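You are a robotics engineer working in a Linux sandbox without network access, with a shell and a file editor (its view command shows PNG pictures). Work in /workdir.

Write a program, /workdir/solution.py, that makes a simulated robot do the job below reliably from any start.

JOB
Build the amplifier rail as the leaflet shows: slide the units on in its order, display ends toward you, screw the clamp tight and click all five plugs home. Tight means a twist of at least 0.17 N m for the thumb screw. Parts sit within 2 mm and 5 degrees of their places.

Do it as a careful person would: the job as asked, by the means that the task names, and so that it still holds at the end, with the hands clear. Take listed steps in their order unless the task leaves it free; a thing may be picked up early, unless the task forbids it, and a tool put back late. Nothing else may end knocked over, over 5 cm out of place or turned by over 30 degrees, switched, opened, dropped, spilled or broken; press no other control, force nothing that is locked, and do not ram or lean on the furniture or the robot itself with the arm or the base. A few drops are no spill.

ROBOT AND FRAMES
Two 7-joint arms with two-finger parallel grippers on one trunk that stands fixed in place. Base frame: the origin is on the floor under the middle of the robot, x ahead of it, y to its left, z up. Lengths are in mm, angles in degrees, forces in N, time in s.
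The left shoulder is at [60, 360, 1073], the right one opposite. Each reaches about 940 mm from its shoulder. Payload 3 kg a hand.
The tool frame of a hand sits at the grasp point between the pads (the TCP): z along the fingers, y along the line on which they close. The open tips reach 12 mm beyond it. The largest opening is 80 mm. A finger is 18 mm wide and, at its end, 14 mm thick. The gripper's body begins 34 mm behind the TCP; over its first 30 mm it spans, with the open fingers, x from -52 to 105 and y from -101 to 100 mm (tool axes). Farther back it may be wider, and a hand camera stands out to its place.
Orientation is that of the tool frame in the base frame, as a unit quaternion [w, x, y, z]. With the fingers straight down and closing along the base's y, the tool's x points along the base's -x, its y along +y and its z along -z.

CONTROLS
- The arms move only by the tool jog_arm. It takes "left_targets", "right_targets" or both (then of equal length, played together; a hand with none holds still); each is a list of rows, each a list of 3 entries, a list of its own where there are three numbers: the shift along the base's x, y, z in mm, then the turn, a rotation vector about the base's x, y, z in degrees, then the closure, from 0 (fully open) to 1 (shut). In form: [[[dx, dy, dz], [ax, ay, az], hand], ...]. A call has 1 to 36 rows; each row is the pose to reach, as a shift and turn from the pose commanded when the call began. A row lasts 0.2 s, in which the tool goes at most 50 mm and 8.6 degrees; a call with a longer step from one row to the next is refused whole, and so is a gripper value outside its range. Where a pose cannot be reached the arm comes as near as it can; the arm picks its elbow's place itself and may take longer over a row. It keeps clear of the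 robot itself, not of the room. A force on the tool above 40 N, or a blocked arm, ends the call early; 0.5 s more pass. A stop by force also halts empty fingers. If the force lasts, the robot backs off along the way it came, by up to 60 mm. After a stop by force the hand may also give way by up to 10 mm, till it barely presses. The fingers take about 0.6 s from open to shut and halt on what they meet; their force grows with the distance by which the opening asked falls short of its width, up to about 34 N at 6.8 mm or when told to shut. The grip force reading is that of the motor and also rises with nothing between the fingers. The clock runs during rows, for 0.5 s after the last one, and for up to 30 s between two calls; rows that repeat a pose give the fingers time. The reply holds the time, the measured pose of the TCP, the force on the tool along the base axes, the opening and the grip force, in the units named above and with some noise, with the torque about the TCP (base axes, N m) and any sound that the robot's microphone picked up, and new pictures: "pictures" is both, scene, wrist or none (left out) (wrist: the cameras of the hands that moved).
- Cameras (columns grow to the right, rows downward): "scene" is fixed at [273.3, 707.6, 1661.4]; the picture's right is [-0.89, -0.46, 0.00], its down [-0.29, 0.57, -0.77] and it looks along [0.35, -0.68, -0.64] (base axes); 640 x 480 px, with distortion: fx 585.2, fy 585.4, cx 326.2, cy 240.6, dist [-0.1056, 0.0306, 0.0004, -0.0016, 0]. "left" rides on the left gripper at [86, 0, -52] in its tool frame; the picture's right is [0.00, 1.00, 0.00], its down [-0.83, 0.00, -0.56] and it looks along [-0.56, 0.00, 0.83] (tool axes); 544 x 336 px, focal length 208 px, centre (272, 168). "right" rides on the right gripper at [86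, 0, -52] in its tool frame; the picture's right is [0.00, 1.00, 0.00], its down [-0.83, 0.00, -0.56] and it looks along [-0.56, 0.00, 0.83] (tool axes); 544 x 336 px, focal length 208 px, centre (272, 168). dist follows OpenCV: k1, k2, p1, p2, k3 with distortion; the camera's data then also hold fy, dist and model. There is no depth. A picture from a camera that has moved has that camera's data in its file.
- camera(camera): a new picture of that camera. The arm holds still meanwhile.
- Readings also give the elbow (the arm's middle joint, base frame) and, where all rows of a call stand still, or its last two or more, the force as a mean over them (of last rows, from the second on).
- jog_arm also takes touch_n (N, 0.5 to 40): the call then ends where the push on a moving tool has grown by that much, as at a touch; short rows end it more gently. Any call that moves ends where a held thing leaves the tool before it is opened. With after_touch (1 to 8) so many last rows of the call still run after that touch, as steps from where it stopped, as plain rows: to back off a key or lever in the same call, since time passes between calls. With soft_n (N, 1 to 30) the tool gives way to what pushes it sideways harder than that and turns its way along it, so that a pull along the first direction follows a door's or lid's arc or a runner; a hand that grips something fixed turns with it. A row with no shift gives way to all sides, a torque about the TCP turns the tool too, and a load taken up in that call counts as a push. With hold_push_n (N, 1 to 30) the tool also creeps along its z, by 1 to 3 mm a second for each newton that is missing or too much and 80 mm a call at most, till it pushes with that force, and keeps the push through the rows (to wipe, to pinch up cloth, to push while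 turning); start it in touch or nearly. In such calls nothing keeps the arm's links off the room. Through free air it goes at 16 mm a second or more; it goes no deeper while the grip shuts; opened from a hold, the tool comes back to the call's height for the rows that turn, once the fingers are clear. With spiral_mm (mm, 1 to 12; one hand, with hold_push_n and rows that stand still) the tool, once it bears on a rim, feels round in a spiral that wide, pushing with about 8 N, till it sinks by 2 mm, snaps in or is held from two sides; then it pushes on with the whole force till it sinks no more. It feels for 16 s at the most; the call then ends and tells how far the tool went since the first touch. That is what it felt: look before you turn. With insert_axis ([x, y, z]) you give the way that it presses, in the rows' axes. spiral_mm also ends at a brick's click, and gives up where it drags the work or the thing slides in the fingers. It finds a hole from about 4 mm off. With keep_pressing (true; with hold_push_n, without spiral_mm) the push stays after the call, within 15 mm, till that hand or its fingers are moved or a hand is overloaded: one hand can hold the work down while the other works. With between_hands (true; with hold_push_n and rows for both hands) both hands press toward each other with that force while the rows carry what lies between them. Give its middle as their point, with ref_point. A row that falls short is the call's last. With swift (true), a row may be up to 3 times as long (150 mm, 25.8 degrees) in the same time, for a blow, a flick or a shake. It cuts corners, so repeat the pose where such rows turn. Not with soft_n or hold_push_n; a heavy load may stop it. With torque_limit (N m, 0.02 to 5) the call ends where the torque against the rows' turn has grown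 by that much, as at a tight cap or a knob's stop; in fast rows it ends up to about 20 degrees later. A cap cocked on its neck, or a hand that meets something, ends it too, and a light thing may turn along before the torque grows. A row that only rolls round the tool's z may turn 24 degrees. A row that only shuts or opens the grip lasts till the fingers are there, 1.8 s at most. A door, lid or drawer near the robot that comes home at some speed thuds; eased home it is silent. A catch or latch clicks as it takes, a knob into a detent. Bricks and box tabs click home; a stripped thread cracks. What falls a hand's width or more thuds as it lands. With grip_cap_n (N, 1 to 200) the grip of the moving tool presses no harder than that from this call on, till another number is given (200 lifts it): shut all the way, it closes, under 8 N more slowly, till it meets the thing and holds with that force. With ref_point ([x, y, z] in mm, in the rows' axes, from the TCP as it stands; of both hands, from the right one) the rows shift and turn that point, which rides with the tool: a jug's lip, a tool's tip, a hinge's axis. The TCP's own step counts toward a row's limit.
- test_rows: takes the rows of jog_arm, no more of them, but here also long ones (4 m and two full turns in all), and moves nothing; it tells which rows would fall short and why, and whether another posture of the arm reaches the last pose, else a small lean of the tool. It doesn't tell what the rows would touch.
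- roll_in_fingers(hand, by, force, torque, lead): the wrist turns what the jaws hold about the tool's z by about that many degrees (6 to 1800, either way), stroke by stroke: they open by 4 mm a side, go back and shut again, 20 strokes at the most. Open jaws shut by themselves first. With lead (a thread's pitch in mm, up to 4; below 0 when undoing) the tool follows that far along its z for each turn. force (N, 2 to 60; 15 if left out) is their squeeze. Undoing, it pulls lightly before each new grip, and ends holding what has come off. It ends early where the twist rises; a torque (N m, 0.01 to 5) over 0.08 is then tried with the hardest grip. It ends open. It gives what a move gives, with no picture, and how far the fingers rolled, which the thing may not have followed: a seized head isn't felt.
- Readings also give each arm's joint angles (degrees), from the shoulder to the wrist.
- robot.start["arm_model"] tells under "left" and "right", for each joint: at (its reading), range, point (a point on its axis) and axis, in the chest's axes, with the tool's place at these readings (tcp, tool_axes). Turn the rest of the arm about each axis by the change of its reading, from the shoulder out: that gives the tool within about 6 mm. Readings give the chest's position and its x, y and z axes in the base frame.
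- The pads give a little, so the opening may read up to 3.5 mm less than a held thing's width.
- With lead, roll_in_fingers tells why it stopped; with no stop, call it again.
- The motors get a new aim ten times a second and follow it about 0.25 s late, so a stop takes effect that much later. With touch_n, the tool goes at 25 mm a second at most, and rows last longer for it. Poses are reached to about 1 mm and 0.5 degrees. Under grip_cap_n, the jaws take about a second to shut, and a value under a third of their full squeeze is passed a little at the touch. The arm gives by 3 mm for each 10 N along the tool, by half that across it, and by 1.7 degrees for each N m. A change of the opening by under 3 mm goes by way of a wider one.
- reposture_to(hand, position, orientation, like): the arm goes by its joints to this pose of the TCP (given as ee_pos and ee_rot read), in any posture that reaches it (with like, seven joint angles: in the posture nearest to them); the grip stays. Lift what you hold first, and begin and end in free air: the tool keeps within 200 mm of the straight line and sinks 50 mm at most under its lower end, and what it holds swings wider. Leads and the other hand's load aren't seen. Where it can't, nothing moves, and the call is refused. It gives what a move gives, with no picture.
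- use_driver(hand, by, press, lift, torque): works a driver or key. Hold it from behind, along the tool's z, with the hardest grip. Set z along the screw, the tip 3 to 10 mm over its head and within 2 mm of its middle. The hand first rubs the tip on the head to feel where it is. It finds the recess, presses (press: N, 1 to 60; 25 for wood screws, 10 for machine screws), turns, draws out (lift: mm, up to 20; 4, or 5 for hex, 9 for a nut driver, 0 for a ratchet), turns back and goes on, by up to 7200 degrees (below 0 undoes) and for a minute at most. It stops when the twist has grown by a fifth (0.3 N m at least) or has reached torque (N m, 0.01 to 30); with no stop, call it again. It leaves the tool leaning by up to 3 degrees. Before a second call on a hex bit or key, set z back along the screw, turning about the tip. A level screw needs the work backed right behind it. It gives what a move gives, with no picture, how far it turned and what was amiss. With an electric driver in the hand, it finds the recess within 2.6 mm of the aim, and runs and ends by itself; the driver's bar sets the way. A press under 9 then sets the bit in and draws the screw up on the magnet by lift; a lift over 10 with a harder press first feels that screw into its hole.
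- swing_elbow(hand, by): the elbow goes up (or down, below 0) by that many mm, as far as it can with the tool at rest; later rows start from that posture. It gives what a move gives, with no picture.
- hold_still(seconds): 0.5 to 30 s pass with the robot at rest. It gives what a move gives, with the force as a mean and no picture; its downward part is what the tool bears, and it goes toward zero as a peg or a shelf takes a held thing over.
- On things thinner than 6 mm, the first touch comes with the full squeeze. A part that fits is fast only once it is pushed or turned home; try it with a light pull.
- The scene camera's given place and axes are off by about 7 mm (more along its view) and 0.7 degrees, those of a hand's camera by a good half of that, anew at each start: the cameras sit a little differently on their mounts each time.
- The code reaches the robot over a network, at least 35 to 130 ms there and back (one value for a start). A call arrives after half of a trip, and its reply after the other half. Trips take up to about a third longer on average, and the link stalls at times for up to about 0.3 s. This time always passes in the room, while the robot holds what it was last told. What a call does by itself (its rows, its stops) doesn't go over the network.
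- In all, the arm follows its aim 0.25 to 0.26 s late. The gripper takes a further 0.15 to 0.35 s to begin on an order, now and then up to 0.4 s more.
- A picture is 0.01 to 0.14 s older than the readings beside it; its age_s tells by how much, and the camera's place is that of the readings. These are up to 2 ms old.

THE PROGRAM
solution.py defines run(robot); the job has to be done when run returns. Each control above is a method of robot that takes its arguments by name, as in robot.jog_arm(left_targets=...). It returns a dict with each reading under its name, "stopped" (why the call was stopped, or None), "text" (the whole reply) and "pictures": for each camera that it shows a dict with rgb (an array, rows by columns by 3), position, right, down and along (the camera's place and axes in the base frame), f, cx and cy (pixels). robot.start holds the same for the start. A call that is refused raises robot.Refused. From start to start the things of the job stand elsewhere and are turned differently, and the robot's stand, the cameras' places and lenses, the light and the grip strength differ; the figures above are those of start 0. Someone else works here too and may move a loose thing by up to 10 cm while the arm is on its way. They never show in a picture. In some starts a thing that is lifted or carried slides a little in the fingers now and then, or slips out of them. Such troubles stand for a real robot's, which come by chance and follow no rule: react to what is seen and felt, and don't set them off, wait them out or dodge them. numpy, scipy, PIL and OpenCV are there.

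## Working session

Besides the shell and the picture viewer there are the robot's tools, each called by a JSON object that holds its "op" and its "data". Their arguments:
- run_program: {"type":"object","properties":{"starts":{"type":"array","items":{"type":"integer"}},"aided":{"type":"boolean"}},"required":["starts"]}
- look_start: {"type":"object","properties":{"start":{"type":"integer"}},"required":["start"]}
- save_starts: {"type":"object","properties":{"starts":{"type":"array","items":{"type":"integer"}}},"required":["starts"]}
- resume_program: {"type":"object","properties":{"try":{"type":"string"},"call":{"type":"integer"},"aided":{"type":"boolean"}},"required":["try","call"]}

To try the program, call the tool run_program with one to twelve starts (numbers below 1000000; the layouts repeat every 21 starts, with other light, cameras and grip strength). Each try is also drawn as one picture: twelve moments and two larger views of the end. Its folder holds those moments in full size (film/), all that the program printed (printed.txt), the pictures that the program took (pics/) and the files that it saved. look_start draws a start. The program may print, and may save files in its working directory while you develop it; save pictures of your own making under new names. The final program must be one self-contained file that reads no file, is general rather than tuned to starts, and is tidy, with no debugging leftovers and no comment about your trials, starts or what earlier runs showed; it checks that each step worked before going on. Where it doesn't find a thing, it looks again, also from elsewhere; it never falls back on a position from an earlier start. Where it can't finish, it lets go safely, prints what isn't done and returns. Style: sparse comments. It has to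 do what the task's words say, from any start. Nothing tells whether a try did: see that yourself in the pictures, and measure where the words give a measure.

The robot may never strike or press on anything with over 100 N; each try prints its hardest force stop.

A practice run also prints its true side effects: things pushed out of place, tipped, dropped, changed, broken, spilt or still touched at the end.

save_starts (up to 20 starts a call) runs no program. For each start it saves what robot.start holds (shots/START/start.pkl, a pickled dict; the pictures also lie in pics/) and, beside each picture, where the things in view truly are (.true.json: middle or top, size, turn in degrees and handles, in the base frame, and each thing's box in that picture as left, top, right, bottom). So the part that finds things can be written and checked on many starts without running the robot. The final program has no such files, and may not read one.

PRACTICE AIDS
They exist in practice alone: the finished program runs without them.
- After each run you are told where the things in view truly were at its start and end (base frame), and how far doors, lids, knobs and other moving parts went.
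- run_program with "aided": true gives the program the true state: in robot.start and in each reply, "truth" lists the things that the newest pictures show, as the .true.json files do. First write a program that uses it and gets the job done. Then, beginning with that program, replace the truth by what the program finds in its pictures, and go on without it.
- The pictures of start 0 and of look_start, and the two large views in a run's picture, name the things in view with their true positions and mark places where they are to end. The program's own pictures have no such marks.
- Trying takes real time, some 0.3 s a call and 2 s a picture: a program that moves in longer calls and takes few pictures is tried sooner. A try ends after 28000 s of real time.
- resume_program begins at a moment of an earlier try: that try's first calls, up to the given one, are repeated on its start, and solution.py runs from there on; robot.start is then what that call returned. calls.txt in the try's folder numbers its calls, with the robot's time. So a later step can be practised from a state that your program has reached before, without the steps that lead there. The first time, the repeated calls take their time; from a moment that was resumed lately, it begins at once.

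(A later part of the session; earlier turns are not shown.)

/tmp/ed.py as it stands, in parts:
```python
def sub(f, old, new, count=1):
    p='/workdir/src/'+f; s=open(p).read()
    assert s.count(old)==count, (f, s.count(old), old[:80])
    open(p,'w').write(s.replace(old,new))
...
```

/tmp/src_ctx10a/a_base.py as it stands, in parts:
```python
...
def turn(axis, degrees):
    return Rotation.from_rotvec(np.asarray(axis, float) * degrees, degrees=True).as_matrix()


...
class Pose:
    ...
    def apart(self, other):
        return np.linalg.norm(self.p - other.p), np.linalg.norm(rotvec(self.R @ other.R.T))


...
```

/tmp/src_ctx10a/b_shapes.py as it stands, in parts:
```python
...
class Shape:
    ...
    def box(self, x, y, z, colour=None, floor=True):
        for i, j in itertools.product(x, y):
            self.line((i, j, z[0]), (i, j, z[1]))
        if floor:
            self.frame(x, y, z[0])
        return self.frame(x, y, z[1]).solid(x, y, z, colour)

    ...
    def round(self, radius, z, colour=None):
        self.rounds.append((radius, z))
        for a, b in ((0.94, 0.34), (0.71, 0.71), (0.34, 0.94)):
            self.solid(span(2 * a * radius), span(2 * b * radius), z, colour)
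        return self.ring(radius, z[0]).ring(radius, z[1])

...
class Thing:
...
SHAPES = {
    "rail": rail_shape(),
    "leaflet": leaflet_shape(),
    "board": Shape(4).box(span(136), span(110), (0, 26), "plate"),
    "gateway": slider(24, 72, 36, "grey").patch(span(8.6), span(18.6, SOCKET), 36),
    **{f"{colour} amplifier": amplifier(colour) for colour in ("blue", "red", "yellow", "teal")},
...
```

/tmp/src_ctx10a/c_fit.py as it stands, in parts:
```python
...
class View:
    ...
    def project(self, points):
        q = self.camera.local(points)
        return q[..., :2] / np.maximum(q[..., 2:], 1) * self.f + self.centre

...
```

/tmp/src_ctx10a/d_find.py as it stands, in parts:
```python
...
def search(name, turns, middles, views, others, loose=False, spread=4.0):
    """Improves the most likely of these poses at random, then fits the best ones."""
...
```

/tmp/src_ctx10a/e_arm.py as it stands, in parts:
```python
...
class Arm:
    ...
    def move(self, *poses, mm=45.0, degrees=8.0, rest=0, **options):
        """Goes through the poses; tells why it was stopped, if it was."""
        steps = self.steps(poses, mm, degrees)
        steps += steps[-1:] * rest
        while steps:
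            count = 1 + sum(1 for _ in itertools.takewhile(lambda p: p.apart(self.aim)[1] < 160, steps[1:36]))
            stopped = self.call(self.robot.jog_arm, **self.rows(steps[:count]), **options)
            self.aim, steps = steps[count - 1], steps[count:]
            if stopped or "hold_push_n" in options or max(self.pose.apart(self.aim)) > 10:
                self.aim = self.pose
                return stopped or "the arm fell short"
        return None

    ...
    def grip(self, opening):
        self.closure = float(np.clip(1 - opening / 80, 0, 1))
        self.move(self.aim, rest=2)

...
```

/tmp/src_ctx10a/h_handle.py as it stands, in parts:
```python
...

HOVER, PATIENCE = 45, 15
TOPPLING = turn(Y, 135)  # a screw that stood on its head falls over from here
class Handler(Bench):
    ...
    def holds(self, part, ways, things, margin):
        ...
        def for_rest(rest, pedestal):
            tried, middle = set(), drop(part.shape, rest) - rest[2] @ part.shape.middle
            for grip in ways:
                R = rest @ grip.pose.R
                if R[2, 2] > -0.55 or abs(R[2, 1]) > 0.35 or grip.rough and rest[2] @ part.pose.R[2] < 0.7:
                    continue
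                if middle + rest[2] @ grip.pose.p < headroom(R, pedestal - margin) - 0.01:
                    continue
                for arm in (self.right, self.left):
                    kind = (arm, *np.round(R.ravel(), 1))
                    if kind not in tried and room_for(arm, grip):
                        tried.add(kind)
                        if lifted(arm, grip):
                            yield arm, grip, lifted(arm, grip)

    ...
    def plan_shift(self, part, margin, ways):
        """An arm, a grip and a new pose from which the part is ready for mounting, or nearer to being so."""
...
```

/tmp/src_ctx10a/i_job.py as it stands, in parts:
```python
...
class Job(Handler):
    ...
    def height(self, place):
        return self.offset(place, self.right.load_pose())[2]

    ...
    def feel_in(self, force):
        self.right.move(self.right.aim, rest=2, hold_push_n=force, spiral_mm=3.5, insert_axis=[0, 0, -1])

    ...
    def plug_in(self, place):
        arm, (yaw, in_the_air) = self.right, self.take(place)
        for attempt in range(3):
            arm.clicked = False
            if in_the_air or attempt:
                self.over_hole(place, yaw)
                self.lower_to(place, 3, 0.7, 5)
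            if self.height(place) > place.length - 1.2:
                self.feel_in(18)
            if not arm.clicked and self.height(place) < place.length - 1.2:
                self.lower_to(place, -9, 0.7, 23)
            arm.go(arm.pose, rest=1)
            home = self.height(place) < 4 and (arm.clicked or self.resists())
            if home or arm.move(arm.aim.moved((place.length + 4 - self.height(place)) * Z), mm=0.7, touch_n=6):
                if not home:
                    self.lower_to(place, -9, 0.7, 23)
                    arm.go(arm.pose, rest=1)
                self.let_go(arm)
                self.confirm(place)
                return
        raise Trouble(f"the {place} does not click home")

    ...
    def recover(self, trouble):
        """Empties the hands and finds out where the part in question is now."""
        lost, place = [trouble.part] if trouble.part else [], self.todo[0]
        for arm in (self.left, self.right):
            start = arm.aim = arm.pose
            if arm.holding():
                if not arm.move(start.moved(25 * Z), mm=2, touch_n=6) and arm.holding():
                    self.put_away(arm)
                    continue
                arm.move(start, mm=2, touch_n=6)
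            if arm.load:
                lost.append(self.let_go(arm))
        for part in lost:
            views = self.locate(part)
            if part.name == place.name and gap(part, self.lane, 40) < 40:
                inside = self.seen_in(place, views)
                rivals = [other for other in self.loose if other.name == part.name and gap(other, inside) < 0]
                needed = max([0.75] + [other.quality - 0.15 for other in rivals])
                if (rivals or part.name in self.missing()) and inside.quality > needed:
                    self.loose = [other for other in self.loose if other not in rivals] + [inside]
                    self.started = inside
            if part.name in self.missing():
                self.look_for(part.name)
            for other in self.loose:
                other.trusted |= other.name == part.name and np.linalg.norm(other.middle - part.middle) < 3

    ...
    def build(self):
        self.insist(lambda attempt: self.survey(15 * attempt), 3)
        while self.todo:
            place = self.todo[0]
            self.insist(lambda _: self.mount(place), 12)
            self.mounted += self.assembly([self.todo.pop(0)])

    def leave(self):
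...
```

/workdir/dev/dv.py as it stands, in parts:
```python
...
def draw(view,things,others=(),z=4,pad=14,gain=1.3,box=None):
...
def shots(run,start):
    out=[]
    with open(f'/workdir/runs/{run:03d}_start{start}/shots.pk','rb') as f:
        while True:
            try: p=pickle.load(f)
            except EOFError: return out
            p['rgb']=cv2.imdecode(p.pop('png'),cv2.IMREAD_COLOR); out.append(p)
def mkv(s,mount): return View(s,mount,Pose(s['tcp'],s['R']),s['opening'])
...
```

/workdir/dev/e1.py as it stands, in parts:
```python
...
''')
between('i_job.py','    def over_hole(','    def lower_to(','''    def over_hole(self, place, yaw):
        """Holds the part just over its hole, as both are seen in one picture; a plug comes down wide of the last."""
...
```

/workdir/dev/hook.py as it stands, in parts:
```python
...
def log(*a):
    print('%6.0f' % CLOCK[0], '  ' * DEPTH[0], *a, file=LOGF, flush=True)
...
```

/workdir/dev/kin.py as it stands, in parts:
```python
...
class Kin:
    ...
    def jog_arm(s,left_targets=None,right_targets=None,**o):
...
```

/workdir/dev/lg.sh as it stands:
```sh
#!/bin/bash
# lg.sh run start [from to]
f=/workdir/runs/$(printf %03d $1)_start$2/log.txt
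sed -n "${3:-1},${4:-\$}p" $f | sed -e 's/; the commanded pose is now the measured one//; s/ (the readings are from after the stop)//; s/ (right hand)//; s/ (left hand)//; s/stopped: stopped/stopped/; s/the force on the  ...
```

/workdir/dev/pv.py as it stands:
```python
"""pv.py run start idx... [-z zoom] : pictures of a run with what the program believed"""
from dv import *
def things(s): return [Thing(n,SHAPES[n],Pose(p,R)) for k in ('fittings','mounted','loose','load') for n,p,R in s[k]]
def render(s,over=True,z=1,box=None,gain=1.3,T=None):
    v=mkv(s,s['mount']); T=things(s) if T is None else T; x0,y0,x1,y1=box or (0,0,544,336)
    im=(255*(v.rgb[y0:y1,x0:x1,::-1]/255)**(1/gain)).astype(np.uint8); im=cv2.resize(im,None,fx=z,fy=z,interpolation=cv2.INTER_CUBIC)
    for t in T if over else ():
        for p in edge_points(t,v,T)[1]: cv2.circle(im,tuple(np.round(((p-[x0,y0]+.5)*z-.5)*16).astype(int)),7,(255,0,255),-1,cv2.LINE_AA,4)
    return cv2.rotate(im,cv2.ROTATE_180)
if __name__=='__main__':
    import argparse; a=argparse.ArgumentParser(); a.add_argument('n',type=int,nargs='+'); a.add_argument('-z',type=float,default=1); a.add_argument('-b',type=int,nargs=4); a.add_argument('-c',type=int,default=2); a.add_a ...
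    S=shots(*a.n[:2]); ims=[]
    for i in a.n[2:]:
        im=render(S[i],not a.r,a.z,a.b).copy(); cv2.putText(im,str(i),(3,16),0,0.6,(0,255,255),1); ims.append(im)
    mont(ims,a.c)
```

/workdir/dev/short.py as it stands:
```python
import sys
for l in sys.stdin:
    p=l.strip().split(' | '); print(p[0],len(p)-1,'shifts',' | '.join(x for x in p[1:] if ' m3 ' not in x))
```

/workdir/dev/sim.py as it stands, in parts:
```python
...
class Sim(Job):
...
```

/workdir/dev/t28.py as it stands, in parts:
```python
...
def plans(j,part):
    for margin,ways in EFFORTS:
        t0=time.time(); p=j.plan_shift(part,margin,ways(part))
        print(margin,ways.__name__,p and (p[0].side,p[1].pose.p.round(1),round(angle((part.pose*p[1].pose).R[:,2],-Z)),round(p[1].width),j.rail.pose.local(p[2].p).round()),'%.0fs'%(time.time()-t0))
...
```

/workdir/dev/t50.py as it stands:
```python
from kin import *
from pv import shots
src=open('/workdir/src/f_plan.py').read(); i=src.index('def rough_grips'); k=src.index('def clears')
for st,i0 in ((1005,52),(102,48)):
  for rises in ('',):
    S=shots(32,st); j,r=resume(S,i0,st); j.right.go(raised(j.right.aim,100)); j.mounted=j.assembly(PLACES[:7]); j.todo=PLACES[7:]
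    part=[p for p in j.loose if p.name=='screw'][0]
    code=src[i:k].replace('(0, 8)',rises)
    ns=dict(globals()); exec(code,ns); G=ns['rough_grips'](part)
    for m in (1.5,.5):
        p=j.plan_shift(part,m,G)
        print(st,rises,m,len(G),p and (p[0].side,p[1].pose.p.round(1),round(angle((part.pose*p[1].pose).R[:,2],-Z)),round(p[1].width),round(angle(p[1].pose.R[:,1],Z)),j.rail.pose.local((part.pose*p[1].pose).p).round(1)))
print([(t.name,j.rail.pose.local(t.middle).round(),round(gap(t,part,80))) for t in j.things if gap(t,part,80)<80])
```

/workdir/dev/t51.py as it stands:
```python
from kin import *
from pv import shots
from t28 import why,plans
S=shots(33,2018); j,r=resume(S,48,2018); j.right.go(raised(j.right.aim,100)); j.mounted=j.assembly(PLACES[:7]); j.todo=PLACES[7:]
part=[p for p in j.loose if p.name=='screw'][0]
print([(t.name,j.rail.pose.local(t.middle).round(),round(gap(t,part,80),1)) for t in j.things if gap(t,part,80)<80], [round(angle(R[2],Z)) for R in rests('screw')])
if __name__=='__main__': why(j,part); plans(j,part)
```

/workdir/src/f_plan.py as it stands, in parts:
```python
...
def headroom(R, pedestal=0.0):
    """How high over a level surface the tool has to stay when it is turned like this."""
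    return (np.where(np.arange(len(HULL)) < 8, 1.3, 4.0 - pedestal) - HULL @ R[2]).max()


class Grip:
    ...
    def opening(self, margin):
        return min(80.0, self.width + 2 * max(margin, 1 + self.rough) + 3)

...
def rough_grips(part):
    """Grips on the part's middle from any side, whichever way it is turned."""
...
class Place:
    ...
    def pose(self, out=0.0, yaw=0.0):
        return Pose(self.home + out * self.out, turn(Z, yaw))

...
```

```bash
cd /workdir; tail -5 runs/027_start21/printed.txt; tail -4 runs/027_start21/calls.txt | cut -c1-200; tail -12 runs/027_start21/log.txt | cut -c1-160; cd dev; for f in ../runs/03[0-3]_*/log.txt; do grep -A1 "plan_shift" $f | grep -o " [0-9]*s$"; done | sort -n | uniq -c | sort -k2 -n | tail -15
```

```text
Trying again: no free way for the arm
Trying again: no free way for the arm
Trying again: no free way for the arm
Trying again: no free way for the arm
Gave up: no free way for the arm
   150    plan_shift green plug@[-29.9  83.3  12. ] yaw-25 tilt0 q0.73/0.47 3
   150      = [left, grip[ 0. -0. 19.] z[ 0.26  0.   -0.97] w24, pose[ -60. -150.   -0.]]  554s
   150    hover left green plug@[-29.9  83.3  12. ] yaw-25 tilt0 q0.73/0.47 grip[ 0. -0. 19.] z[ 0.26  0.   -0.97] w24 3
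   150      !! no free way for the arm
   150    !! no free way for the arm
   150  recover no free way for the arm
   150  slide_on gateway on the rail
   150    plan_shift green plug@[-29.9  83.3  12. ] yaw-25 tilt0 q0.73/0.47 3
   150      = [left, grip[ 0. -0. 19.] z[ 0.26  0.   -0.97] w24, pose[ -60. -150.   -0.]]  327s
   150    hover left green plug@[-29.9  83.3  12. ] yaw-25 tilt0 q0.73/0.47 grip[ 0. -0. 19.] z[ 0.26  0.   -0.97] w24 3
   150      !! no free way for the arm
   150    !! no free way for the arm
    224  0s
     70  1s
     13  2s
      6  3s
      3  4s
      1  6stail: cannot open 'runs/027_start21/calls.txt' for reading: No such file or directory
```

```bash
cd /workdir/dev; export OMP_NUM_THREADS=1 OPENBLAS_NUM_THREADS=1; cat > t52.py <<'E'
from t51 import *
import cProfile,pstats
G=rough_grips(part)
pr=cProfile.Profile(); pr.enable(); p=j.plan_shift(part,1.5,G); pr.disable(); print(p)
pstats.Stats(pr).sort_stats('cumtime').print_stats(22)
E
python t52.py | cut -c1-150 | tail -32
```

```text
[('rail', array([76., -0., 23.]), np.float64(53.5)), ('board', array([-143.,  -60.,   13.]), np.float64(-0.1)), ('screw', array([ -73., -117.,   10.])
None
         7259034 function calls (7245197 primitive calls) in 34.215 seconds

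   Ordered by: cumulative time
   List reduced from 223 to 22 due to restriction <22>

   ncalls  tottime  percall  cumtime  percall filename:lineno(function)
        1    0.001    0.001   34.215   34.215 /workdir/src/h_handle.py:118(plan_shift)
     7989    0.054    0.000   30.395    0.004 /workdir/src/f_plan.py:47(fits)
     7989    0.168    0.000   30.069    0.004 /workdir/src/f_plan.py:24(fits)
     4868    0.015    0.000   26.423    0.005 {built-in method builtins.any}
    11412    0.148    0.000   26.338    0.002 /workdir/src/f_plan.py:29(<genexpr>)
       16    0.153    0.010   26.319    1.645 /workdir/src/h_handle.py:106(landings)
     6811    1.650    0.000   21.337    0.003 /workdir/src/f_plan.py:12(in_the_way)
   128839    5.966    0.000   14.362    0.000 /workdir/src/b_shapes.py:52(depth)
    20961    0.494    0.000   12.903    0.001 /workdir/src/b_shapes.py:122(gap)
       18    0.239    0.013    7.845    0.436 /workdir/src/h_handle.py:76(for_rest)
     3381    0.011    0.000    6.604    0.002 /workdir/src/h_handle.py:70(room_for)
   496754    6.361    0.000    6.361    0.000 {method 'reduce' of 'numpy.ufunc' objects}
     9908    0.391    0.000    4.066    0.000 /workdir/src/e_arm.py:60(stance)
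   140123    0.226    0.000    3.208    0.000 {method 'max' of 'numpy.ndarray' objects}
     7989    0.052    0.000    3.207    0.000 /workdir/src/e_arm.py:74(reaches)
     6571    0.071    0.000    2.598    0.000 /workdir/src/e_arm.py:23(raised)
     6571    0.117    0.000    2.453    0.000 /workdir/src/e_arm.py:17(pad_axes)
     6683    0.231    0.000    2.404    0.000 /workdir/src/e_arm.py:122(pieces)
```

```bash
cd /workdir/dev; W=230 ./lg.sh 33 2030 | grep -B16 -A22 -m1 "fell short" | grep -v "@.*tilt.*q.*[0-9]$"; echo; W=230 ./lg.sh 33 2036 | grep -A8 -m1 "fell short"; awk '$0 ~ / 11[12][0-9]\.| 113[01]\./' ../runs/033_start2030/calls.txt | cut -c1-220 | tail -22;  awk '$0 ~ / 98[3-9]\.| 990\./' ../runs/033_start2036/calls.txt | cut -c1-220 | tail
```

```text
 1091 pic 77
 1091 = [green plug@[-157.9 -112.8 38.] yaw-93 tilt0 q0.53/0.35, view] 0s
 1099 = None w 23.1 F [0.3 0.2 -0.5] 0s
 1106 pic 78
 1106 = view green plug@[13.2 22.2 83.] yaw-90 tilt1 q0.00/0.64 grip[4.9 0. 25.7] z[-0.2 0. -0.98] w24 w 23.1 1s
 1106 = None [774.63 -38.25 740.] -89.94 0s
 1106 over_hole green plug in the gateway 0
 1109 pic 79
 1109 = view green plug@[12.6 22.2 75.9] yaw-90 tilt0 q0.00/0.66 grip[4.9 -0.1 25.7] z[-0.19 0.01 -0.98] w24 w 23.1 1s
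 1109 = None [774.54 -38.19 740.] -89.94 0s
 1118 = None load [12.6 23. 53.7] 1s
 1121 > r [17.5 22.4 75.3] load [12.7 22.5 49.6] F [0.1 0.3 1.] w 23.1 elbow 163.0 | stopped in row 11: touch
 1129 over_hole green plug in the gateway 0
 1131 !! the arm fell short
 1131 !! the arm fell short
 1131 recover the arm fell short
 1134 put_away right
 1143 > r [19.8 -151.9 24.2] load [15. -150.9 -1.5] F [0.4 -0.5 0.] w 23.1 elbow 106.5 | stopped in row 10: touch
 1147 plug_in green plug in the gateway
 1152 pic 80
 1152 = [green plug@[15. -151.2 12.] yaw-101 tilt0 q0.61/0.39, view] 0s
 1161 = None w 23.3 F [0.2 0. -0.6] 0s
 1167 pic 81
 1167 = view green plug@[13.8 22.6 84.9] yaw-90 tilt1 q0.00/0.68 grip[5.4 0.1 25.6] z[-0.19 0. -0.98] w24 w 23.3 1s
 1167 = None [774.29 -38.29 740.] -89.91 0s
 1167 over_hole green plug in the gateway 0
 1170 pic 82
 1170 = view green plug@[12.7 22.7 75.6] yaw-90 tilt0 q0.00/0.71 grip[5.4 -0. 25.6] z[-0.19 0. -0.98] w24 w 23.3 1s
 1170 = None [774.38 -38.18 740.] -89.88 0s
 1180 = None load [13. 23. 54.1] 1s
 1183 > r [19. 23.7 75.5] load [13.4 23.7 49.9] F [0.2 0. 0.4] w 23.3 elbow 165.8 | stopped in row 12: touch
 1183 feel_in 18
 1188 > r [14.7 23.8 67.4] load [9. 23.8 41.8] F [-0.2 -0.5 2.] w 23.3 elbow 169.9 | the right tool went since the first touch: [-0.1, 4.2, -7.7] heard: snap stopped in row 3: it sank and bears again, or is held from two sides

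 990 !! the arm fell short
 990 !! the arm fell short
 990 recover the arm fell short
 990 plug_in white plug in the yellow amplifier
 990 hover right white plug@[-34. -157.8 12.] yaw124 tilt0 q0.65/0.59 grip[-5. 0. 23.3] z[0. 0. -1.] w18 3
 993 pic 68
 993 seen white plug@[-32.5 -157.5 12.] yaw124 tilt0 q0.71/0.64
 993 = [white plug@[-32.5 -157.5 12.] yaw124 tilt0 q0.71/0.64, view] 0s
 993 grasp right white plug@[-32.5 -157.5 12.] yaw124 tilt0 q0.65/0.59 grip[-5. 0. 23.3] z[0. 0. -1.] w18
532 1111.0 s jog_arm
533 1111.9 s jog_arm
534 1112.8 s jog_arm
535 1114.2 s jog_arm
536 1115.1 s jog_arm
537 1116.1 s jog_arm
538 1117.0 s jog_arm
539 1118.0 s jog_arm
540 1120.9 s jog_arm
541 1126.0 s jog_arm
542 1127.0 s jog_arm
543 1129.3 s jog_arm
544 1130.7 s jog_arm
427 983.1 s jog_arm
428 983.2 s camera
429 989.6 s jog_arm
430 990.7 s jog_arm
```

```bash
cd /workdir/dev; export OMP_NUM_THREADS=1 OPENBLAS_NUM_THREADS=1; python - <<'E'
from kin import *
from pv import shots
np.set_printoptions(suppress=True,precision=1,linewidth=150)
for st,I in ((2030,(77,78,79,80,81,82)),(2036,(66,67,68))):
    S=shots(33,st)
    for i in I: print(st,i,S[i]['hand'],S[i]['joints'],S[i]['tcp'],S[i]['elbow'])
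E
grep -rh "joints allow" /workdir/runs/*/printed.txt /workdir/runs/*/log.txt 2>/dev/null | cut -c1-260 | head -3; sed -n 425,436p ../runs/033_start2036/calls.txt; sed -n 540,552p ../runs/033_start2030/calls.txt; grep -c "fell short" ../runs/03*/printed.txt | grep -v ":0"
```

```text
2030 77 right [ 62.6  59.5 -37.   74.   48.2  53.6 -66.1] [660.9 113.7 835.2] [ 244.4 -111.6 1179.7]
2030 78 right [ 38.   68.3 -34.5  53.1  46.   65.8 -85.9] [796.7 -55.8 836.8] [ 337.7 -202.2 1125.4]
2030 79 right [ 37.6  68.4 -33.6  53.7  46.7  64.7 -86.8] [796.8 -55.8 829.6] [ 339.6 -203.  1124.9]
2030 80 right [ 60.3  42.8 -34.7 107.7  51.2  39.4 -87. ] [622.6 -57.7 809.5] [ 230.  -152.1 1257.4]
2030 81 right [ 36.9  67.4 -32.1  53.3  43.   65.2 -85.1] [797.2 -57.1 838.6] [ 340.9 -203.6 1128.9]
2030 82 right [ 36.3  67.9 -31.   53.4  43.7  64.3 -86.3] [797.  -56.5 829.2] [ 344.7 -203.5 1125.9]
2036 66 right [  2.1  49.4  18.8  83.7 -17.   49.5 -64. ] [ 747.7 -148.9  826.6] [ 350.8 -323.6 1219. ]
2036 67 right [  2.1  48.   19.   83.8 -16.9  50.9 -64.6] [ 747.1 -148.1  840.1] [ 346.4 -322.9 1223.5]
2036 68 right [ 36.9  31.4  -6.1 117.6   6.2  31.   81.9] [570.8 -58.5 808.3] [ 255.2 -225.5 1300.7]
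right joints allow a turn about the tool's z of: [110.0, -250.0]
above p [ 639.1 -196.3  793.3] aim-p [-0.9 -0.2 -0.3] F [-0.5  0.6 -0.1] w 80.1 t 13.6 | right joints allow a turn about the tool's z of: [240.0, -160.0]
settled p [ 638.5 -196.4  792.4] aim-p [-1.   0.2 -0.1] F [-0.7  0.7  0.3] w 80.1 t 17.4 | right joints allow a turn about the tool's z of: [240.0, -160.0]
425 978.9 s jog_arm
426 981.1 s jog_arm
427 983.1 s jog_arm
428 983.2 s camera
429 989.6 s jog_arm
430 990.7 s jog_arm
431 993.1 s jog_arm
432 993.2 s camera
433 995.2 s jog_arm
434 996.2 s jog_arm
435 997.2 s jog_arm
436 998.2 s jog_arm
540 1120.9 s jog_arm
541 1126.0 s jog_arm
542 1127.0 s jog_arm
543 1129.3 s jog_arm
544 1130.7 s jog_arm
545 1133.8 s jog_arm
546 1136.8 s jog_arm
547 1138.1 s jog_arm
548 1140.9 s jog_arm
549 1143.4 s jog_arm
550 1144.9 s jog_arm
551 1146.9 s jog_arm
552 1147.9 s jog_arm
../runs/031_start85/printed.txt:1
../runs/033_start2030/printed.txt:1
../runs/033_start2034/printed.txt:1
../runs/033_start2036/printed.txt:1
```

```bash
cd /workdir; cat > solution.py <<'E'
def run(robot):
    print(robot.start["text"]); print(robot.start.get("stopped"))
    r = robot.hold_still(seconds=1)
    print(r["text"])
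E
```

```text
(no output)
```

{"op": "resume_program", "data": {"try": "033_start2030", "call": 541}}

```text
start 2030: the program ran to its end; ended at 982 s after 1 calls; force stops 0; side effects: ar terminal is still touched; picture: runs/034_start2030/film.png
truly, at the start (base frame, mm): gateway unit middle [632.0, -238.0, 758.0], turned 128.0 degrees; rail amplifier middle [800.0, -362.0, 759.0], turned 110.0 degrees; rail amplifier middle [702.0, -80.0, 759.0], turned -148.0 degrees; rail amplifier middle [655.0, -461.0, 759.0], turned 137.0 degrees; rail amplifier middle [672.0, -376.0, 759.0], turned -87.0 degrees; end unit middle [776.0, -478.0, 758.0], turned 142.0 degrees; end clamp middle [766.0, -294.0, 750.0], turned 25.0 degrees; terminal plug middle [748.0, 187.0, 746.0], turned 26.0 degrees; amplifier plug middle [735.0, 10.0, 752.0], turned -128.0 degrees; amplifier plug middle [643.0, -23.0, 752.0], turned -54.0 degrees; amplifier plug middle [602.0, 185.0, 752.0], turned -68.0 degrees; amplifier plug middle [835.0, -232.0, 752.0], turned -62.0 degrees; thumb screw middle [741.0, -174.0, 754.0], turned -151.0 degrees; plug board middle [661.0, 118.0, 753.0], turned -82.0 degrees
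truly, at the end (base frame, mm): gateway unit middle [775.0, -50.0, 773.0], turned -90.0 degrees; rail amplifier middle [775.0, -69.0, 774.0], turned -91.0 degrees; rail amplifier middle [775.0, -81.0, 774.0], turned -91.0 degrees; rail amplifier middle [775.0, -93.0, 774.0], turned -91.0 degrees; rail amplifier middle [775.0, -105.0, 774.0], turned -91.0 degrees; end unit middle [775.0, -117.0, 773.0], turned -91.0 degrees; end clamp middle [775.0, -132.0, 765.0], turned -91.0 degrees; terminal plug middle [798.0, -55.0, 802.0], turned 89.0 degrees; amplifier plug middle [670.0, -82.0, 752.0], turned -180.0 degrees; amplifier plug middle [643.0, -23.0, 752.0], turned -54.0 degrees; amplifier plug middle [798.0, -69.0, 795.0], turned -91.0 degrees; amplifier plug middle [799.0, -81.0, 795.0], turned -91.0 degrees; thumb screw middle [873.0, -70.0, 749.0], turned 106.0 degrees; amplifier rail leaflet middle [1000.0, -168.0, 873.0], turned -89.0 degrees; plug board middle [662.0, 118.0, 753.0], turned -82.0 degrees; blue work shorts middle [723.0, 665.0, 743.0]
clock: 980.8
left_ee_pos: [649.9, 559.4, 1000.0]
left_ee_rot: [0.001, 0.0, 1.0, -0.001]
left_contact_force: [-0.7, 0.4, -0.1]
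left_wrist_torque: [-0.05, 0.01, 0.0]
left_grip_width: 80.3
left_grasp_force: 0.1
left_joint angles: [-28.4, 17.0, 10.5, 107.0, -3.5, 56.3, -16.4]
left_elbow: [217.3, 427.1, 1350.4]
right_ee_pos: [797.0, -54.3, 816.7]
right_ee_rot: [-0.067, 0.709, -0.699, -0.061]
right_contact_force: [-2.9, -0.8, 19.5]
right_wrist_torque: [-0.06, 0.18, -0.01]
right_grip_width: 23.4
right_grasp_force: 34.5
right_joint angles: [36.1, 69.3, -30.3, 52.7, 43.0, 62.9, -86.2]
right_elbow: [344.4, -206.7, 1117.9]
right joints allow a turn about the tool's z of: [210.0, -130.0]
chest position: [-0.7, 0.1, 1073.0]
chest axes: [[1.0, 0.0, 0.0006], [0.0, 1.0, 0.0], [-0.0006, 0.0, 1.0]]
None
clock: 982.4
left_ee_pos: [649.9, 559.4, 1000.0]
left_ee_rot: [0.001, 0.0, 1.0, -0.001]
left_contact_force: [-0.9, 0.6, -0.1]
left_mean force: [0.14, 0.09, 0.12]
left_wrist_torque: [0.03, 0.01, 0.01]
left_grip_width: 80.3
left_grasp_force: 0.1
left_joint angles: [-28.4, 17.0, 10.5, 107.0, -3.5, 56.3, -16.4]
left_elbow: [217.3, 427.1, 1350.4]
right_ee_pos: [797.3, -54.1, 816.7]
right_ee_rot: [-0.068, 0.709, -0.699, -0.061]
right_contact_force: [-1.2, -0.3, 19.8]
right_mean force: [-1.54, -0.49, 19.95]
right_wrist_torque: [-0.06, 0.16, 0.01]
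right_grip_width: 23.4
right_grasp_force: 35.0
right_joint angles: [36.1, 69.3, -30.3, 52.7, 43.0, 62.9, -86.2]
right_elbow: [344.4, -206.7, 1117.9]
chest position: [-0.6, 0.1, 1073.0]
chest axes: [[1.0, 0.0, 0.0005], [0.0, 1.0, 0.0], [-0.0005, 0.0, 1.0]]
```

```bash
cd /workdir/dev; export OMP_NUM_THREADS=1 OPENBLAS_NUM_THREADS=1; cat pv.py; python - <<'E'
from pv import *
S=shots(33,2030); out=[]
for i in (78,79,82):
    s=S[i]; v=mkv(s,s['mount']); n,p,R=s['load'][0]; t=Thing(n,SHAPES[n],Pose(p,R)); g=[Thing(a,SHAPES[a],Pose(p,R)) for a,p,R in s['mounted'][:1]]
    uv=v.project(t.middle); box=[int(uv[0]-45),int(uv[1]-35),int(uv[0]+45),int(uv[1]+45)]
    a=draw(v,[t]+g,z=5,box=box); b=cv2.rotate(cv2.resize((255*(v.rgb[box[1]:box[3],box[0]:box[2],::-1]/255)**(1/1.3)).astype(np.uint8),None,fx=5,fy=5,interpolation=cv2.INTER_CUBIC),cv2.ROTATE_180)
    out.append(np.vstack([a,b]))
cv2.imwrite('/workdir/v/a.png',np.hstack(out))
E
grep -h -A1 "feel_in" ../runs/03[0-3]_*/log.txt | grep -o "first touch: \[.*\]" | head -40
```

```text
"""pv.py run start idx... [-z zoom] : pictures of a run with what the program believed"""
from dv import *
def things(s): return [Thing(n,SHAPES[n],Pose(p,R)) for k in ('fittings','mounted','loose','load') for n,p,R in s[k]]
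def render(s,over=True,z=1,box=None,gain=1.3,T=None):
    v=mkv(s,s['mount']); T=things(s) if T is None else T; x0,y0,x1,y1=box or (0,0,544,336)
    im=(255*(v.rgb[y0:y1,x0:x1,::-1]/255)**(1/gain)).astype(np.uint8); im=cv2.resize(im,None,fx=z,fy=z,interpolation=cv2.INTER_CUBIC)
    for t in T if over else ():
        for p in edge_points(t,v,T)[1]: cv2.circle(im,tuple(np.round(((p-[x0,y0]+.5)*z-.5)*16).astype(int)),7,(255,0,255),-1,cv2.LINE_AA,4)
    return cv2.rotate(im,cv2.ROTATE_180)
if __name__=='__main__':
    import argparse; a=argparse.ArgumentParser(); a.add_argument('n',type=int,nargs='+'); a.add_argument('-z',type=float,default=1); a.add_argument('-b',type=int,nargs=4); a.add_argument('-c',type=int,default=2); a.add_argument('-r',action='store_true'); a=a.parse_args()
    S=shots(*a.n[:2]); ims=[]
    for i in a.n[2:]:
        im=render(S[i],not a.r,a.z,a.b).copy(); cv2.putText(im,str(i),(3,16),0,0.6,(0,255,255),1); ims.append(im)
    mont(ims,a.c)
first touch: [0.8, 0.0, -6.1]
first touch: [-0.7, 0.0, -5.9]
first touch: [-0.7, -0.1, -5.9]
first touch: [0.5, -0.5, -6.0]
first touch: [0.3, 0.4, -5.5]
first touch: [0.2, 0.7, -1.8]
first touch: [0.5, -0.1, -5.3]
first touch: [0.6, 0.2, -6.1]
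first touch: [0.0, 0.2, -5.7]
first touch: [2.3, -1.6, -7.6]
first touch: [0.0, 0.0, 0.0]
first touch: [0.0, -1.1, -0.2]
first touch: [0.2, 0.1, -6.1]
first touch: [0.3, 0.0, -6.1]
first touch: [0.8, -0.5, -15.6]
first touch: [-0.9, 0.0, -6.4]
first touch: [0.0, 0.1, -6.0]
first touch: [-0.2, 0.0, -5.7]
first touch: [-1.3, 0.1, -6.2]
first touch: [0.0, -0.2, -5.8]
first touch: [-0.6, -0.2, -5.9]
first touch: [0.0, -0.2, -5.7]
first touch: [0.6, 0.0, -6.1]
first touch: [0.2, 0.2, -5.4]
first touch: [-0.7, 0.0, -6.1]
first touch: [-1.4, -0.7, -5.4]
first touch: [0.0, 0.0, -0.2]
first touch: [-0.2, 0.2, -5.9]
first touch: [1.0, 0.3, -6.3]
first touch: [0.7, 0.2, -6.1]
first touch: [-1.7, -2.8, -7.5]
first touch: [-0.8, 0.1, -5.9]
first touch: [-1.3, 1.2, -15.5]
first touch: [-0.1, 0.0, -5.6]
first touch: [0.3, 0.2, -6.1]
first touch: [0.1, 0.0, -5.7]
first touch: [-0.1, 0.1, -5.8]
first touch: [0.0, 0.3, -5.6]
first touch: [-0.5, 0.0, -5.9]
first touch: [-0.8, 0.0, -6.1]
```

View /workdir/v/a.png

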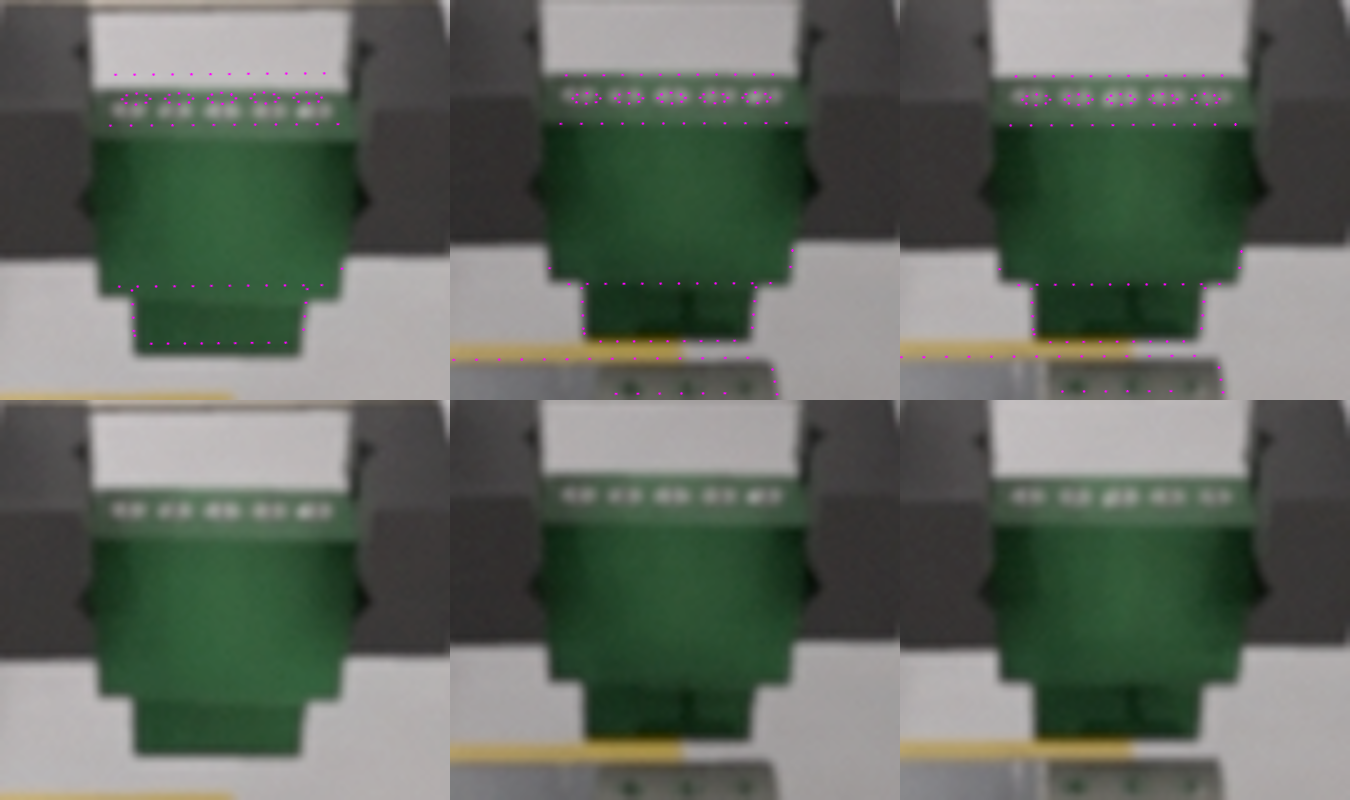

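```bash
cd /workdir; grep -h "out of reach" runs/0[23]*/log.txt | cut -c60-400 | head; grep -h -o "stopped in row.*" runs/033_start2030/log.txt | sed 's/row [0-9]*/row N/' | sort | uniq -c | cut -c1-300; cd dev; W=220 ./lg.sh 33 2034 | grep -A12 -m1 "fell short" | cut -c1-200; W=220 ./lg.sh 31 85 | grep -B4 -A4 -m1 "fell short"; python - <<'E'
import re,glob
import numpy as np
# first touch heights of plugs, and what came next
rows=[]
for f in sorted(glob.glob('/workdir/runs/03[0-3]_*/log.txt')):
    L=open(f).read().split('\n')
    for i,l in enumerate(L):
        if re.search(r'= None load \[',l) and 'plug' in ''.join(L[i-8:i]):
            nx=[x for x in L[i+1:i+4]]
            m=re.search(r'load \[\s*([-\d.]+)\s+([-\d.]+)\s+([-\d.]+)',nx[0])
            if m: rows.append((float(m[3])-43,'feel' if 'feel_in' in nx[1] else 'snap' if 'snap' in nx[0]+nx[1] else 'other',f.split('/')[3]))
for k in ('feel','snap','other'):
    h=np.array([r[0] for r in rows if r[1]==k]); print(k,len(h),np.histogram(h,np.arange(0,12))[0])
print([(round(r[0],1),r[2]) for r in rows if r[1]=='other'])
E
```

```text
] w 77.7 elbow 352.2 | right hand out of reach, approached as far as the arm can: row 3 (row 3: joint 5, 6 at its end (1 is at the shoulder); short by 12.0 mm and 3.0 degrees)
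.2] w 31.0 elbow 93.2 | right hand out of reach, approached as far as the arm can: row 4 (row 4: joint 6 at its end (1 is at the shoulder); short by 4.0 mm and 0.0 degrees)
      2 stopped in row N (left hand): the force on the tool changed by as much as was asked; the commanded pose now lies on the row's line, as far along as the tool got
      2 stopped in row N (right hand): it sank and bears again, or is held from two sides; the commanded pose is now the measured one
     24 stopped in row N (right hand): the force on the tool changed by as much as was asked; the commanded pose now lies on the row's line, as far along as the tool got
 698 !! the arm fell short
 698 !! the arm fell short
 698 !! the arm fell short
 698 recover the arm fell short
 698 screw_tight screw in the clamp
 698 stand_screw screw in the clamp
 698 plan_shift screw@[135.3 -152.7 8.8] yaw178 tilt79 q0.62/0.61 3
 698 = [right, grip[-5.9 0. 52.2] z[0.98 0. -0.2] w24, pose[153.2 -128.2 3.1]] 1s
 698 hover right screw@[135.3 -152.7 8.8] yaw178 tilt79 q0.62/0.61 grip[-5.9 0. 52.2] z[0.98 0. -0.2] w24 3
 705 reposture [47.96 28.16 -27.51 141.15 17.27 -27.35 11.61]
 706 = None elbow [142.5 -544.8 578.] [47. 28. -27. 141. 18. -27. 11.] 0s
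 717 pic 54
 717 seen screw@[135. -153.1 8.8] yaw177 tilt79 q0.47/0.64
 790 = white plug@[66.4 23. 55.7] yaw-90 tilt0 q0.48/0.56 0s
 790 = 0.0 0s
 790 plug_in white plug in the yellow amplifier
 790 hover right white plug@[-44.5 -150.4 12.] yaw80 tilt0 q0.00/0.00 grip[5. 0. 23.3] z[0. 0. -1.] w18 3
 793 !! the arm fell short
 793 !! the arm fell short
 793 recover the arm fell short
 793 plug_in white plug in the yellow amplifier
 793 hover right white plug@[-44.5 -150.4 12.] yaw80 tilt0 q0.00/0.00 grip[5. 0. 23.3] z[0. 0. -1.] w18 3
feel 46 [ 0  0  0  0  0  0  8 15 21  2  0]
snap 161 [  5   0   0   0   0  36 105   0   0   0   0]
other 3 [0 0 0 0 0 0 3 0 0 0 0]
[(6.4, '031_start85'), (6.3, '031_start92'), (6.6, '033_start2030')]
```

```bash
cd /workdir; awk '$2>778 && $2<800' runs/031_start85/calls.txt; cd dev; W=220 ./lg.sh 31 85 | grep -B16 -m1 "fell short";  W=220 ./lg.sh 33 2036 | grep -B14 -m1 "fell short"; awk '$2>968 && $2<995' ../runs/033_start2036/calls.txt
```

```text
335 779.8 s jog_arm
336 784.5 s jog_arm
337 785.5 s jog_arm
338 788.1 s jog_arm
339 790.1 s jog_arm
340 790.2 s camera
341 793.4 s jog_arm
342 794.3 s jog_arm
343 796.6 s jog_arm
344 796.7 s camera
345 798.7 s jog_arm
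346 799.6 s jog_arm
 769 = view white plug@[65.1 22.5 84.7] yaw-90 tilt1 q0.69/0.56 grip[-5.5 0.5 24.5] z[0.02 -0. -1.] w18 w 17.2 1s
 769 = None [724.7 -37.13 740.] -89.92 0s
 769 over_hole white plug in the teal amplifier 0
 773 pic 52
 773 = view white plug@[64.8 23.2 75.4] yaw-90 tilt1 q0.69/0.55 grip[-5.5 0.5 24.7] z[0.03 -0. -1.] w18 w 17.2 1s
 773 = None [724.67 -37.06 740.] -89.91 0s
 777 = None load [66.1 22.8 53.5] 1s
 784 > r [60.3 24.3 66.5] load [65.7 23.8 41.8] F [-3.1 1.4 16.2] w 17.2 elbow 249.9 | heard: snap
 790 confirm white plug in the teal amplifier
 790 pic 53
 790 = None [724.64 -36.9 740.] -89.90 0s
 790 seen_in white plug in the teal amplifier [view]
 790 = white plug@[66.4 23. 55.7] yaw-90 tilt0 q0.48/0.56 0s
 790 = 0.0 0s
 790 plug_in white plug in the yellow amplifier
 790 hover right white plug@[-44.5 -150.4 12.] yaw80 tilt0 q0.00/0.00 grip[5. 0. 23.3] z[0. 0. -1.] w18 3
 793 !! the arm fell short
 956 over_hole white plug in the teal amplifier 0
 960 pic 66
 960 = view white plug@[67.2 23.3 75.7] yaw-90 tilt0 q0.00/0.62 grip[-6.4 -0.9 22.9] z[-0.02 -0. -1.] w18 w 17.3 1s
 960 = None [725.11 -87.76 740.] -90.00 0s
 970 = None load [66.2 23.9 53.7] 1s
 978 > r [59.1 23.7 65.2] load [65.5 24.6 42.3] F [-3.9 -0.9 21.3] w 17.3 elbow 236.4 | heard: snap
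 983 confirm white plug in the teal amplifier
 983 pic 67
 983 = None [724.99 -87.91 740.] -89.99 0s
 983 seen_in white plug in the teal amplifier [view]
 983 = white plug@[66.6 23. 55.6] yaw-90 tilt0 q0.56/0.56 0s
 983 = 0.0 0s
 983 plug_in white plug in the yellow amplifier
 983 hover right white plug@[-34. -157.8 12.] yaw124 tilt0 q0.65/0.59 grip[-5. 0. 23.3] z[0. 0. -1.] w18 3
 990 !! the arm fell short
420 968.1 s jog_arm
421 969.1 s jog_arm
422 970.1 s jog_arm
423 972.9 s jog_arm
424 977.9 s jog_arm
425 978.9 s jog_arm
426 981.1 s jog_arm
427 983.1 s jog_arm
428 983.2 s camera
429 989.6 s jog_arm
430 990.7 s jog_arm
431 993.1 s jog_arm
432 993.2 s camera
```

```bash
cd /workdir; cat > solution.py <<'E'
import numpy as np
def run(robot):
    def go(d, n):
        r = robot.jog_arm(left_targets=[[(np.array(d) * k / n).tolist(), [0, 0, 0], 0] for k in range(1, n + 1)] + [[list(d), [0, 0, 0], 0]])
        print(d, r["left_ee_pos"], r["left_ee_rot"], r["stopped"], [l[:300] for l in r["text"].split("\n") if not l.startswith(("left_", "right_", "chest", "clock")) and "allow" not in l])
    print(robot.start["left_ee_pos"])
    go([0, 0, 300], 10)
    go([0, 0, 250], 10)
    go([0, 0, 0], 1)
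    go([0, 0, -250], 10)
    go([0, 0, -300], 10)
E
```

```text
(no output)
```

{"op": "resume_program", "data": {"try": "033_start2030", "call": 2}}

```text
start 2030: the program ran to its end; ended at 16 s after 5 calls; force stops 0; side effects: none; picture: runs/035_start2030/film.png
truly, at the start (base frame, mm): gateway unit middle [632.0, -238.0, 758.0], turned 128.0 degrees; rail amplifier middle [800.0, -362.0, 759.0], turned 110.0 degrees; rail amplifier middle [702.0, -80.0, 759.0], turned -148.0 degrees; rail amplifier middle [655.0, -461.0, 759.0], turned 137.0 degrees; rail amplifier middle [672.0, -376.0, 759.0], turned -87.0 degrees; end unit middle [776.0, -478.0, 758.0], turned 142.0 degrees; end clamp middle [766.0, -294.0, 750.0], turned 25.0 degrees; terminal plug middle [748.0, 187.0, 746.0], turned 26.0 degrees; amplifier plug middle [735.0, 10.0, 752.0], turned -128.0 degrees; amplifier plug middle [643.0, -23.0, 752.0], turned -54.0 degrees; amplifier plug middle [602.0, 185.0, 752.0], turned -68.0 degrees; amplifier plug middle [835.0, -232.0, 752.0], turned -62.0 degrees; thumb screw middle [741.0, -174.0, 754.0], turned -151.0 degrees; plug board middle [661.0, 118.0, 753.0], turned -82.0 degrees
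truly, at the end (base frame, mm): gateway unit middle [632.0, -238.0, 758.0], turned 128.0 degrees; rail amplifier middle [800.0, -362.0, 759.0], turned 110.0 degrees; rail amplifier middle [702.0, -80.0, 759.0], turned -148.0 degrees; rail amplifier middle [655.0, -461.0, 759.0], turned 137.0 degrees; rail amplifier middle [672.0, -376.0, 759.0], turned -87.0 degrees; end unit middle [776.0, -478.0, 758.0], turned 142.0 degrees; end clamp middle [766.0, -294.0, 750.0], turned 25.0 degrees; terminal plug middle [748.0, 187.0, 746.0], turned 26.0 degrees; amplifier plug middle [735.0, 10.0, 752.0], turned -128.0 degrees; amplifier plug middle [643.0, -23.0, 752.0], turned -54.0 degrees; amplifier plug middle [602.0, 185.0, 752.0], turned -68.0 degrees; amplifier plug middle [835.0, -232.0, 752.0], turned -62.0 degrees; thumb screw middle [741.0, -174.0, 754.0], turned -151.0 degrees; blue work shorts middle [723.0, 665.0, 743.0]; plug board middle [661.0, 118.0, 753.0], turned -82.0 degrees; amplifier rail leaflet middle [1000.0, -168.0, 873.0], turned -89.0 degrees
[650.9, 562.0, 996.7]
[0, 0, 300] [649.0, 558.0, 1300.1] [0.0, 0.0, 1.0, 0.0] None []
[0, 0, 250] [649.6, 558.1, 1348.9] [0.001, 0.0, 1.0, 0.0] None ['left hand out of reach, approached as far as the arm can: row 3 (row 3: the arm is stretched; short by 26.0 mm and 0.0 degrees)']
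[0, 0, 0] [649.4, 557.8, 1348.6] [0.0, 0.0, 1.0, 0.0] None []
[0, 0, -250] [648.0, 558.0, 1099.2] [0.0, 0.0, 1.0, 0.0] None []
[0, 0, -300] [645.8, 559.9, 799.9] [0.0, 0.0, 1.0, 0.0] None []
```

```bash
cd /workdir/dev; export OMP_NUM_THREADS=1 OPENBLAS_NUM_THREADS=1; python - <<'E'
from ed import *
sub('e_arm.py','''            if stopped or "hold_push_n" in options or max(self.pose.apart(self.aim)) > 10:
''','''            astray = max(self.pose.apart(self.aim)) > 10 and np.linalg.norm(self.force) < 8
            if stopped or astray or "out of reach" in self.text or "hold_push_n" in options:
''')
sub('i_job.py','start = arm.aim = arm.pose','start = arm.aim')
sub('i_job.py','''            if self.height(place) > place.length - 1.2:
                self.feel_in(18)''','''            if self.height(place) > place.length - (3 if attempt else 1.2):
                self.feel_in(18)''')
sub('h_handle.py','''                if middle + rest[2] @ grip.pose.p < headroom(R, pedestal - margin) - 0.01:
''','''                sag = abs(R[2, 1]) * (grip.opening(margin) / 2 + 14)
                if middle + rest[2] @ grip.pose.p - sag < headroom(R, pedestal - margin) - 0.01:
''')
sub('h_handle.py','HOVER, PATIENCE = 45, 15','HOVER, PATIENCE = 45, 25')
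E
cd ..; ./build.sh dev/hook.py; cd dev; python - <<'E'
from t51 import *
plans(j,part)
E
python t50.py
```

```text
2134 solution.py
[('rail', array([76., -0., 23.]), np.float64(53.5)), ('board', array([-143.,  -60.,   13.]), np.float64(-0.1)), ('screw', array([ -73., -117.,   10.]), np.float64(-7.0)), ('white plug', array([ -17., -112.,   12.]), np.float64(37.5))] [79, 180]
3 grips None 1s
1.5 grips None 1s
1.5 rough_grips ('right', array([-10.9,   0. ,  30.2]), 0, 59, array([  85., -123.,    3.])) 7s
0.5 grips None 1s
0.5 rough_grips ('right', array([-10.9,   0. ,  30.2]), 0, 59, array([  85., -123.,    3.])) 5s
0 rough_grips ('right', array([-10.9,   0. ,  30.2]), 0, 59, array([  85., -123.,    3.])) 5s
1005  1.5 8393 ('left', array([-11.8,   0.7,  30.4]), 30, 37, 53, array([-173.4,   82.6,   20.7]))
1005  0.5 8393 ('left', array([-11.8,   0.7,  30.4]), 30, 37, 53, array([-173.4,   82.6,   20.7]))
102  1.5 8394 ('left', array([-11.8,   0.8,  30.5]), 30, 38, 49, array([-172.8,   82.9,   20.7]))
102  0.5 8394 ('left', array([-11.9,   0.7,  30.4]), 30, 37, 54, array([-172.9,   82.9,   20.7]))
[('leaflet', array([ 40., 204., 124.]), 26), ('board', array([-140.,  -10.,   13.]), 15), ('screw', array([-172.,   82.,    9.]), -7), ('white plug', array([-138.,  -10.,   38.]), 64)]
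```

```bash
cd /workdir/dev; export OMP_NUM_THREADS=1 OPENBLAS_NUM_THREADS=1; cat > sim2.py <<'E'
"""kinematic job from what a real run's survey found: sim2.py run:start[:seed] ..."""
from sim import *
from pv import shots
for a in sys.argv[1:]:
    run,st,seed=(list(map(int,a.split(':')))+[0])[:3]
    S=shots(run,st); s=next((s for s in S if len(s['fittings'])==3 and len(s['loose'])>=13 and not s['mounted']),None); del S
    if s is None: print(a,'no state'); continue
    j=Sim(st%21%20,0); mk=lambda k:[Thing(n,SHAPES[n],Pose(p,R)) for n,p,R in s[k]]
    F,L=mk('fittings'),mk('loose'); rng=np.random.default_rng(seed*7+st)
    for t in (L+F[1:]) if seed else ():
        m=t.middle; R=turn(Z,rng.normal(0,1.5 if t in L else .4))@t.pose.R; t.pose=Pose(m+np.r_[rng.normal(0,.7,2),0]-R@t.shape.middle,R)
    j.w=(*F,L); t0=time.time(); j.build(); j.leave()
    print(a,'L%d %.0fs longest %.0fs sim %.0fs tucks %d links %.0f |'%(st%21,time.time()-t0,j.longest,j.robot.clock,j.robot.tucks,j.worst),' | '.join(o for o in j.out if not (o.startswith('r ') and ' m3 ' in o)),flush=True)
E
ls -d ../runs/03[0-3]_* | sed 's/.*runs\/0*//; s/_start/:/' > /tmp/all.txt; wc -l /tmp/all.txt; (awk 'NR%2' /tmp/all.txt | xargs python sim2.py > /tmp/s1.txt 2>&1 & awk 'NR%2==0' /tmp/all.txt | xargs python sim2.py > /tmp/s2.txt 2>&1; wait); cat /tmp/s1.txt /tmp/s2.txt | python short.py | sed 's/SHIFT //g' | cut -c1-200
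```

```text
44 /tmp/all.txt
Still running in the background as job /tmp/bash_jobs.1000/c5a327e519b4 (pid 11838).
```

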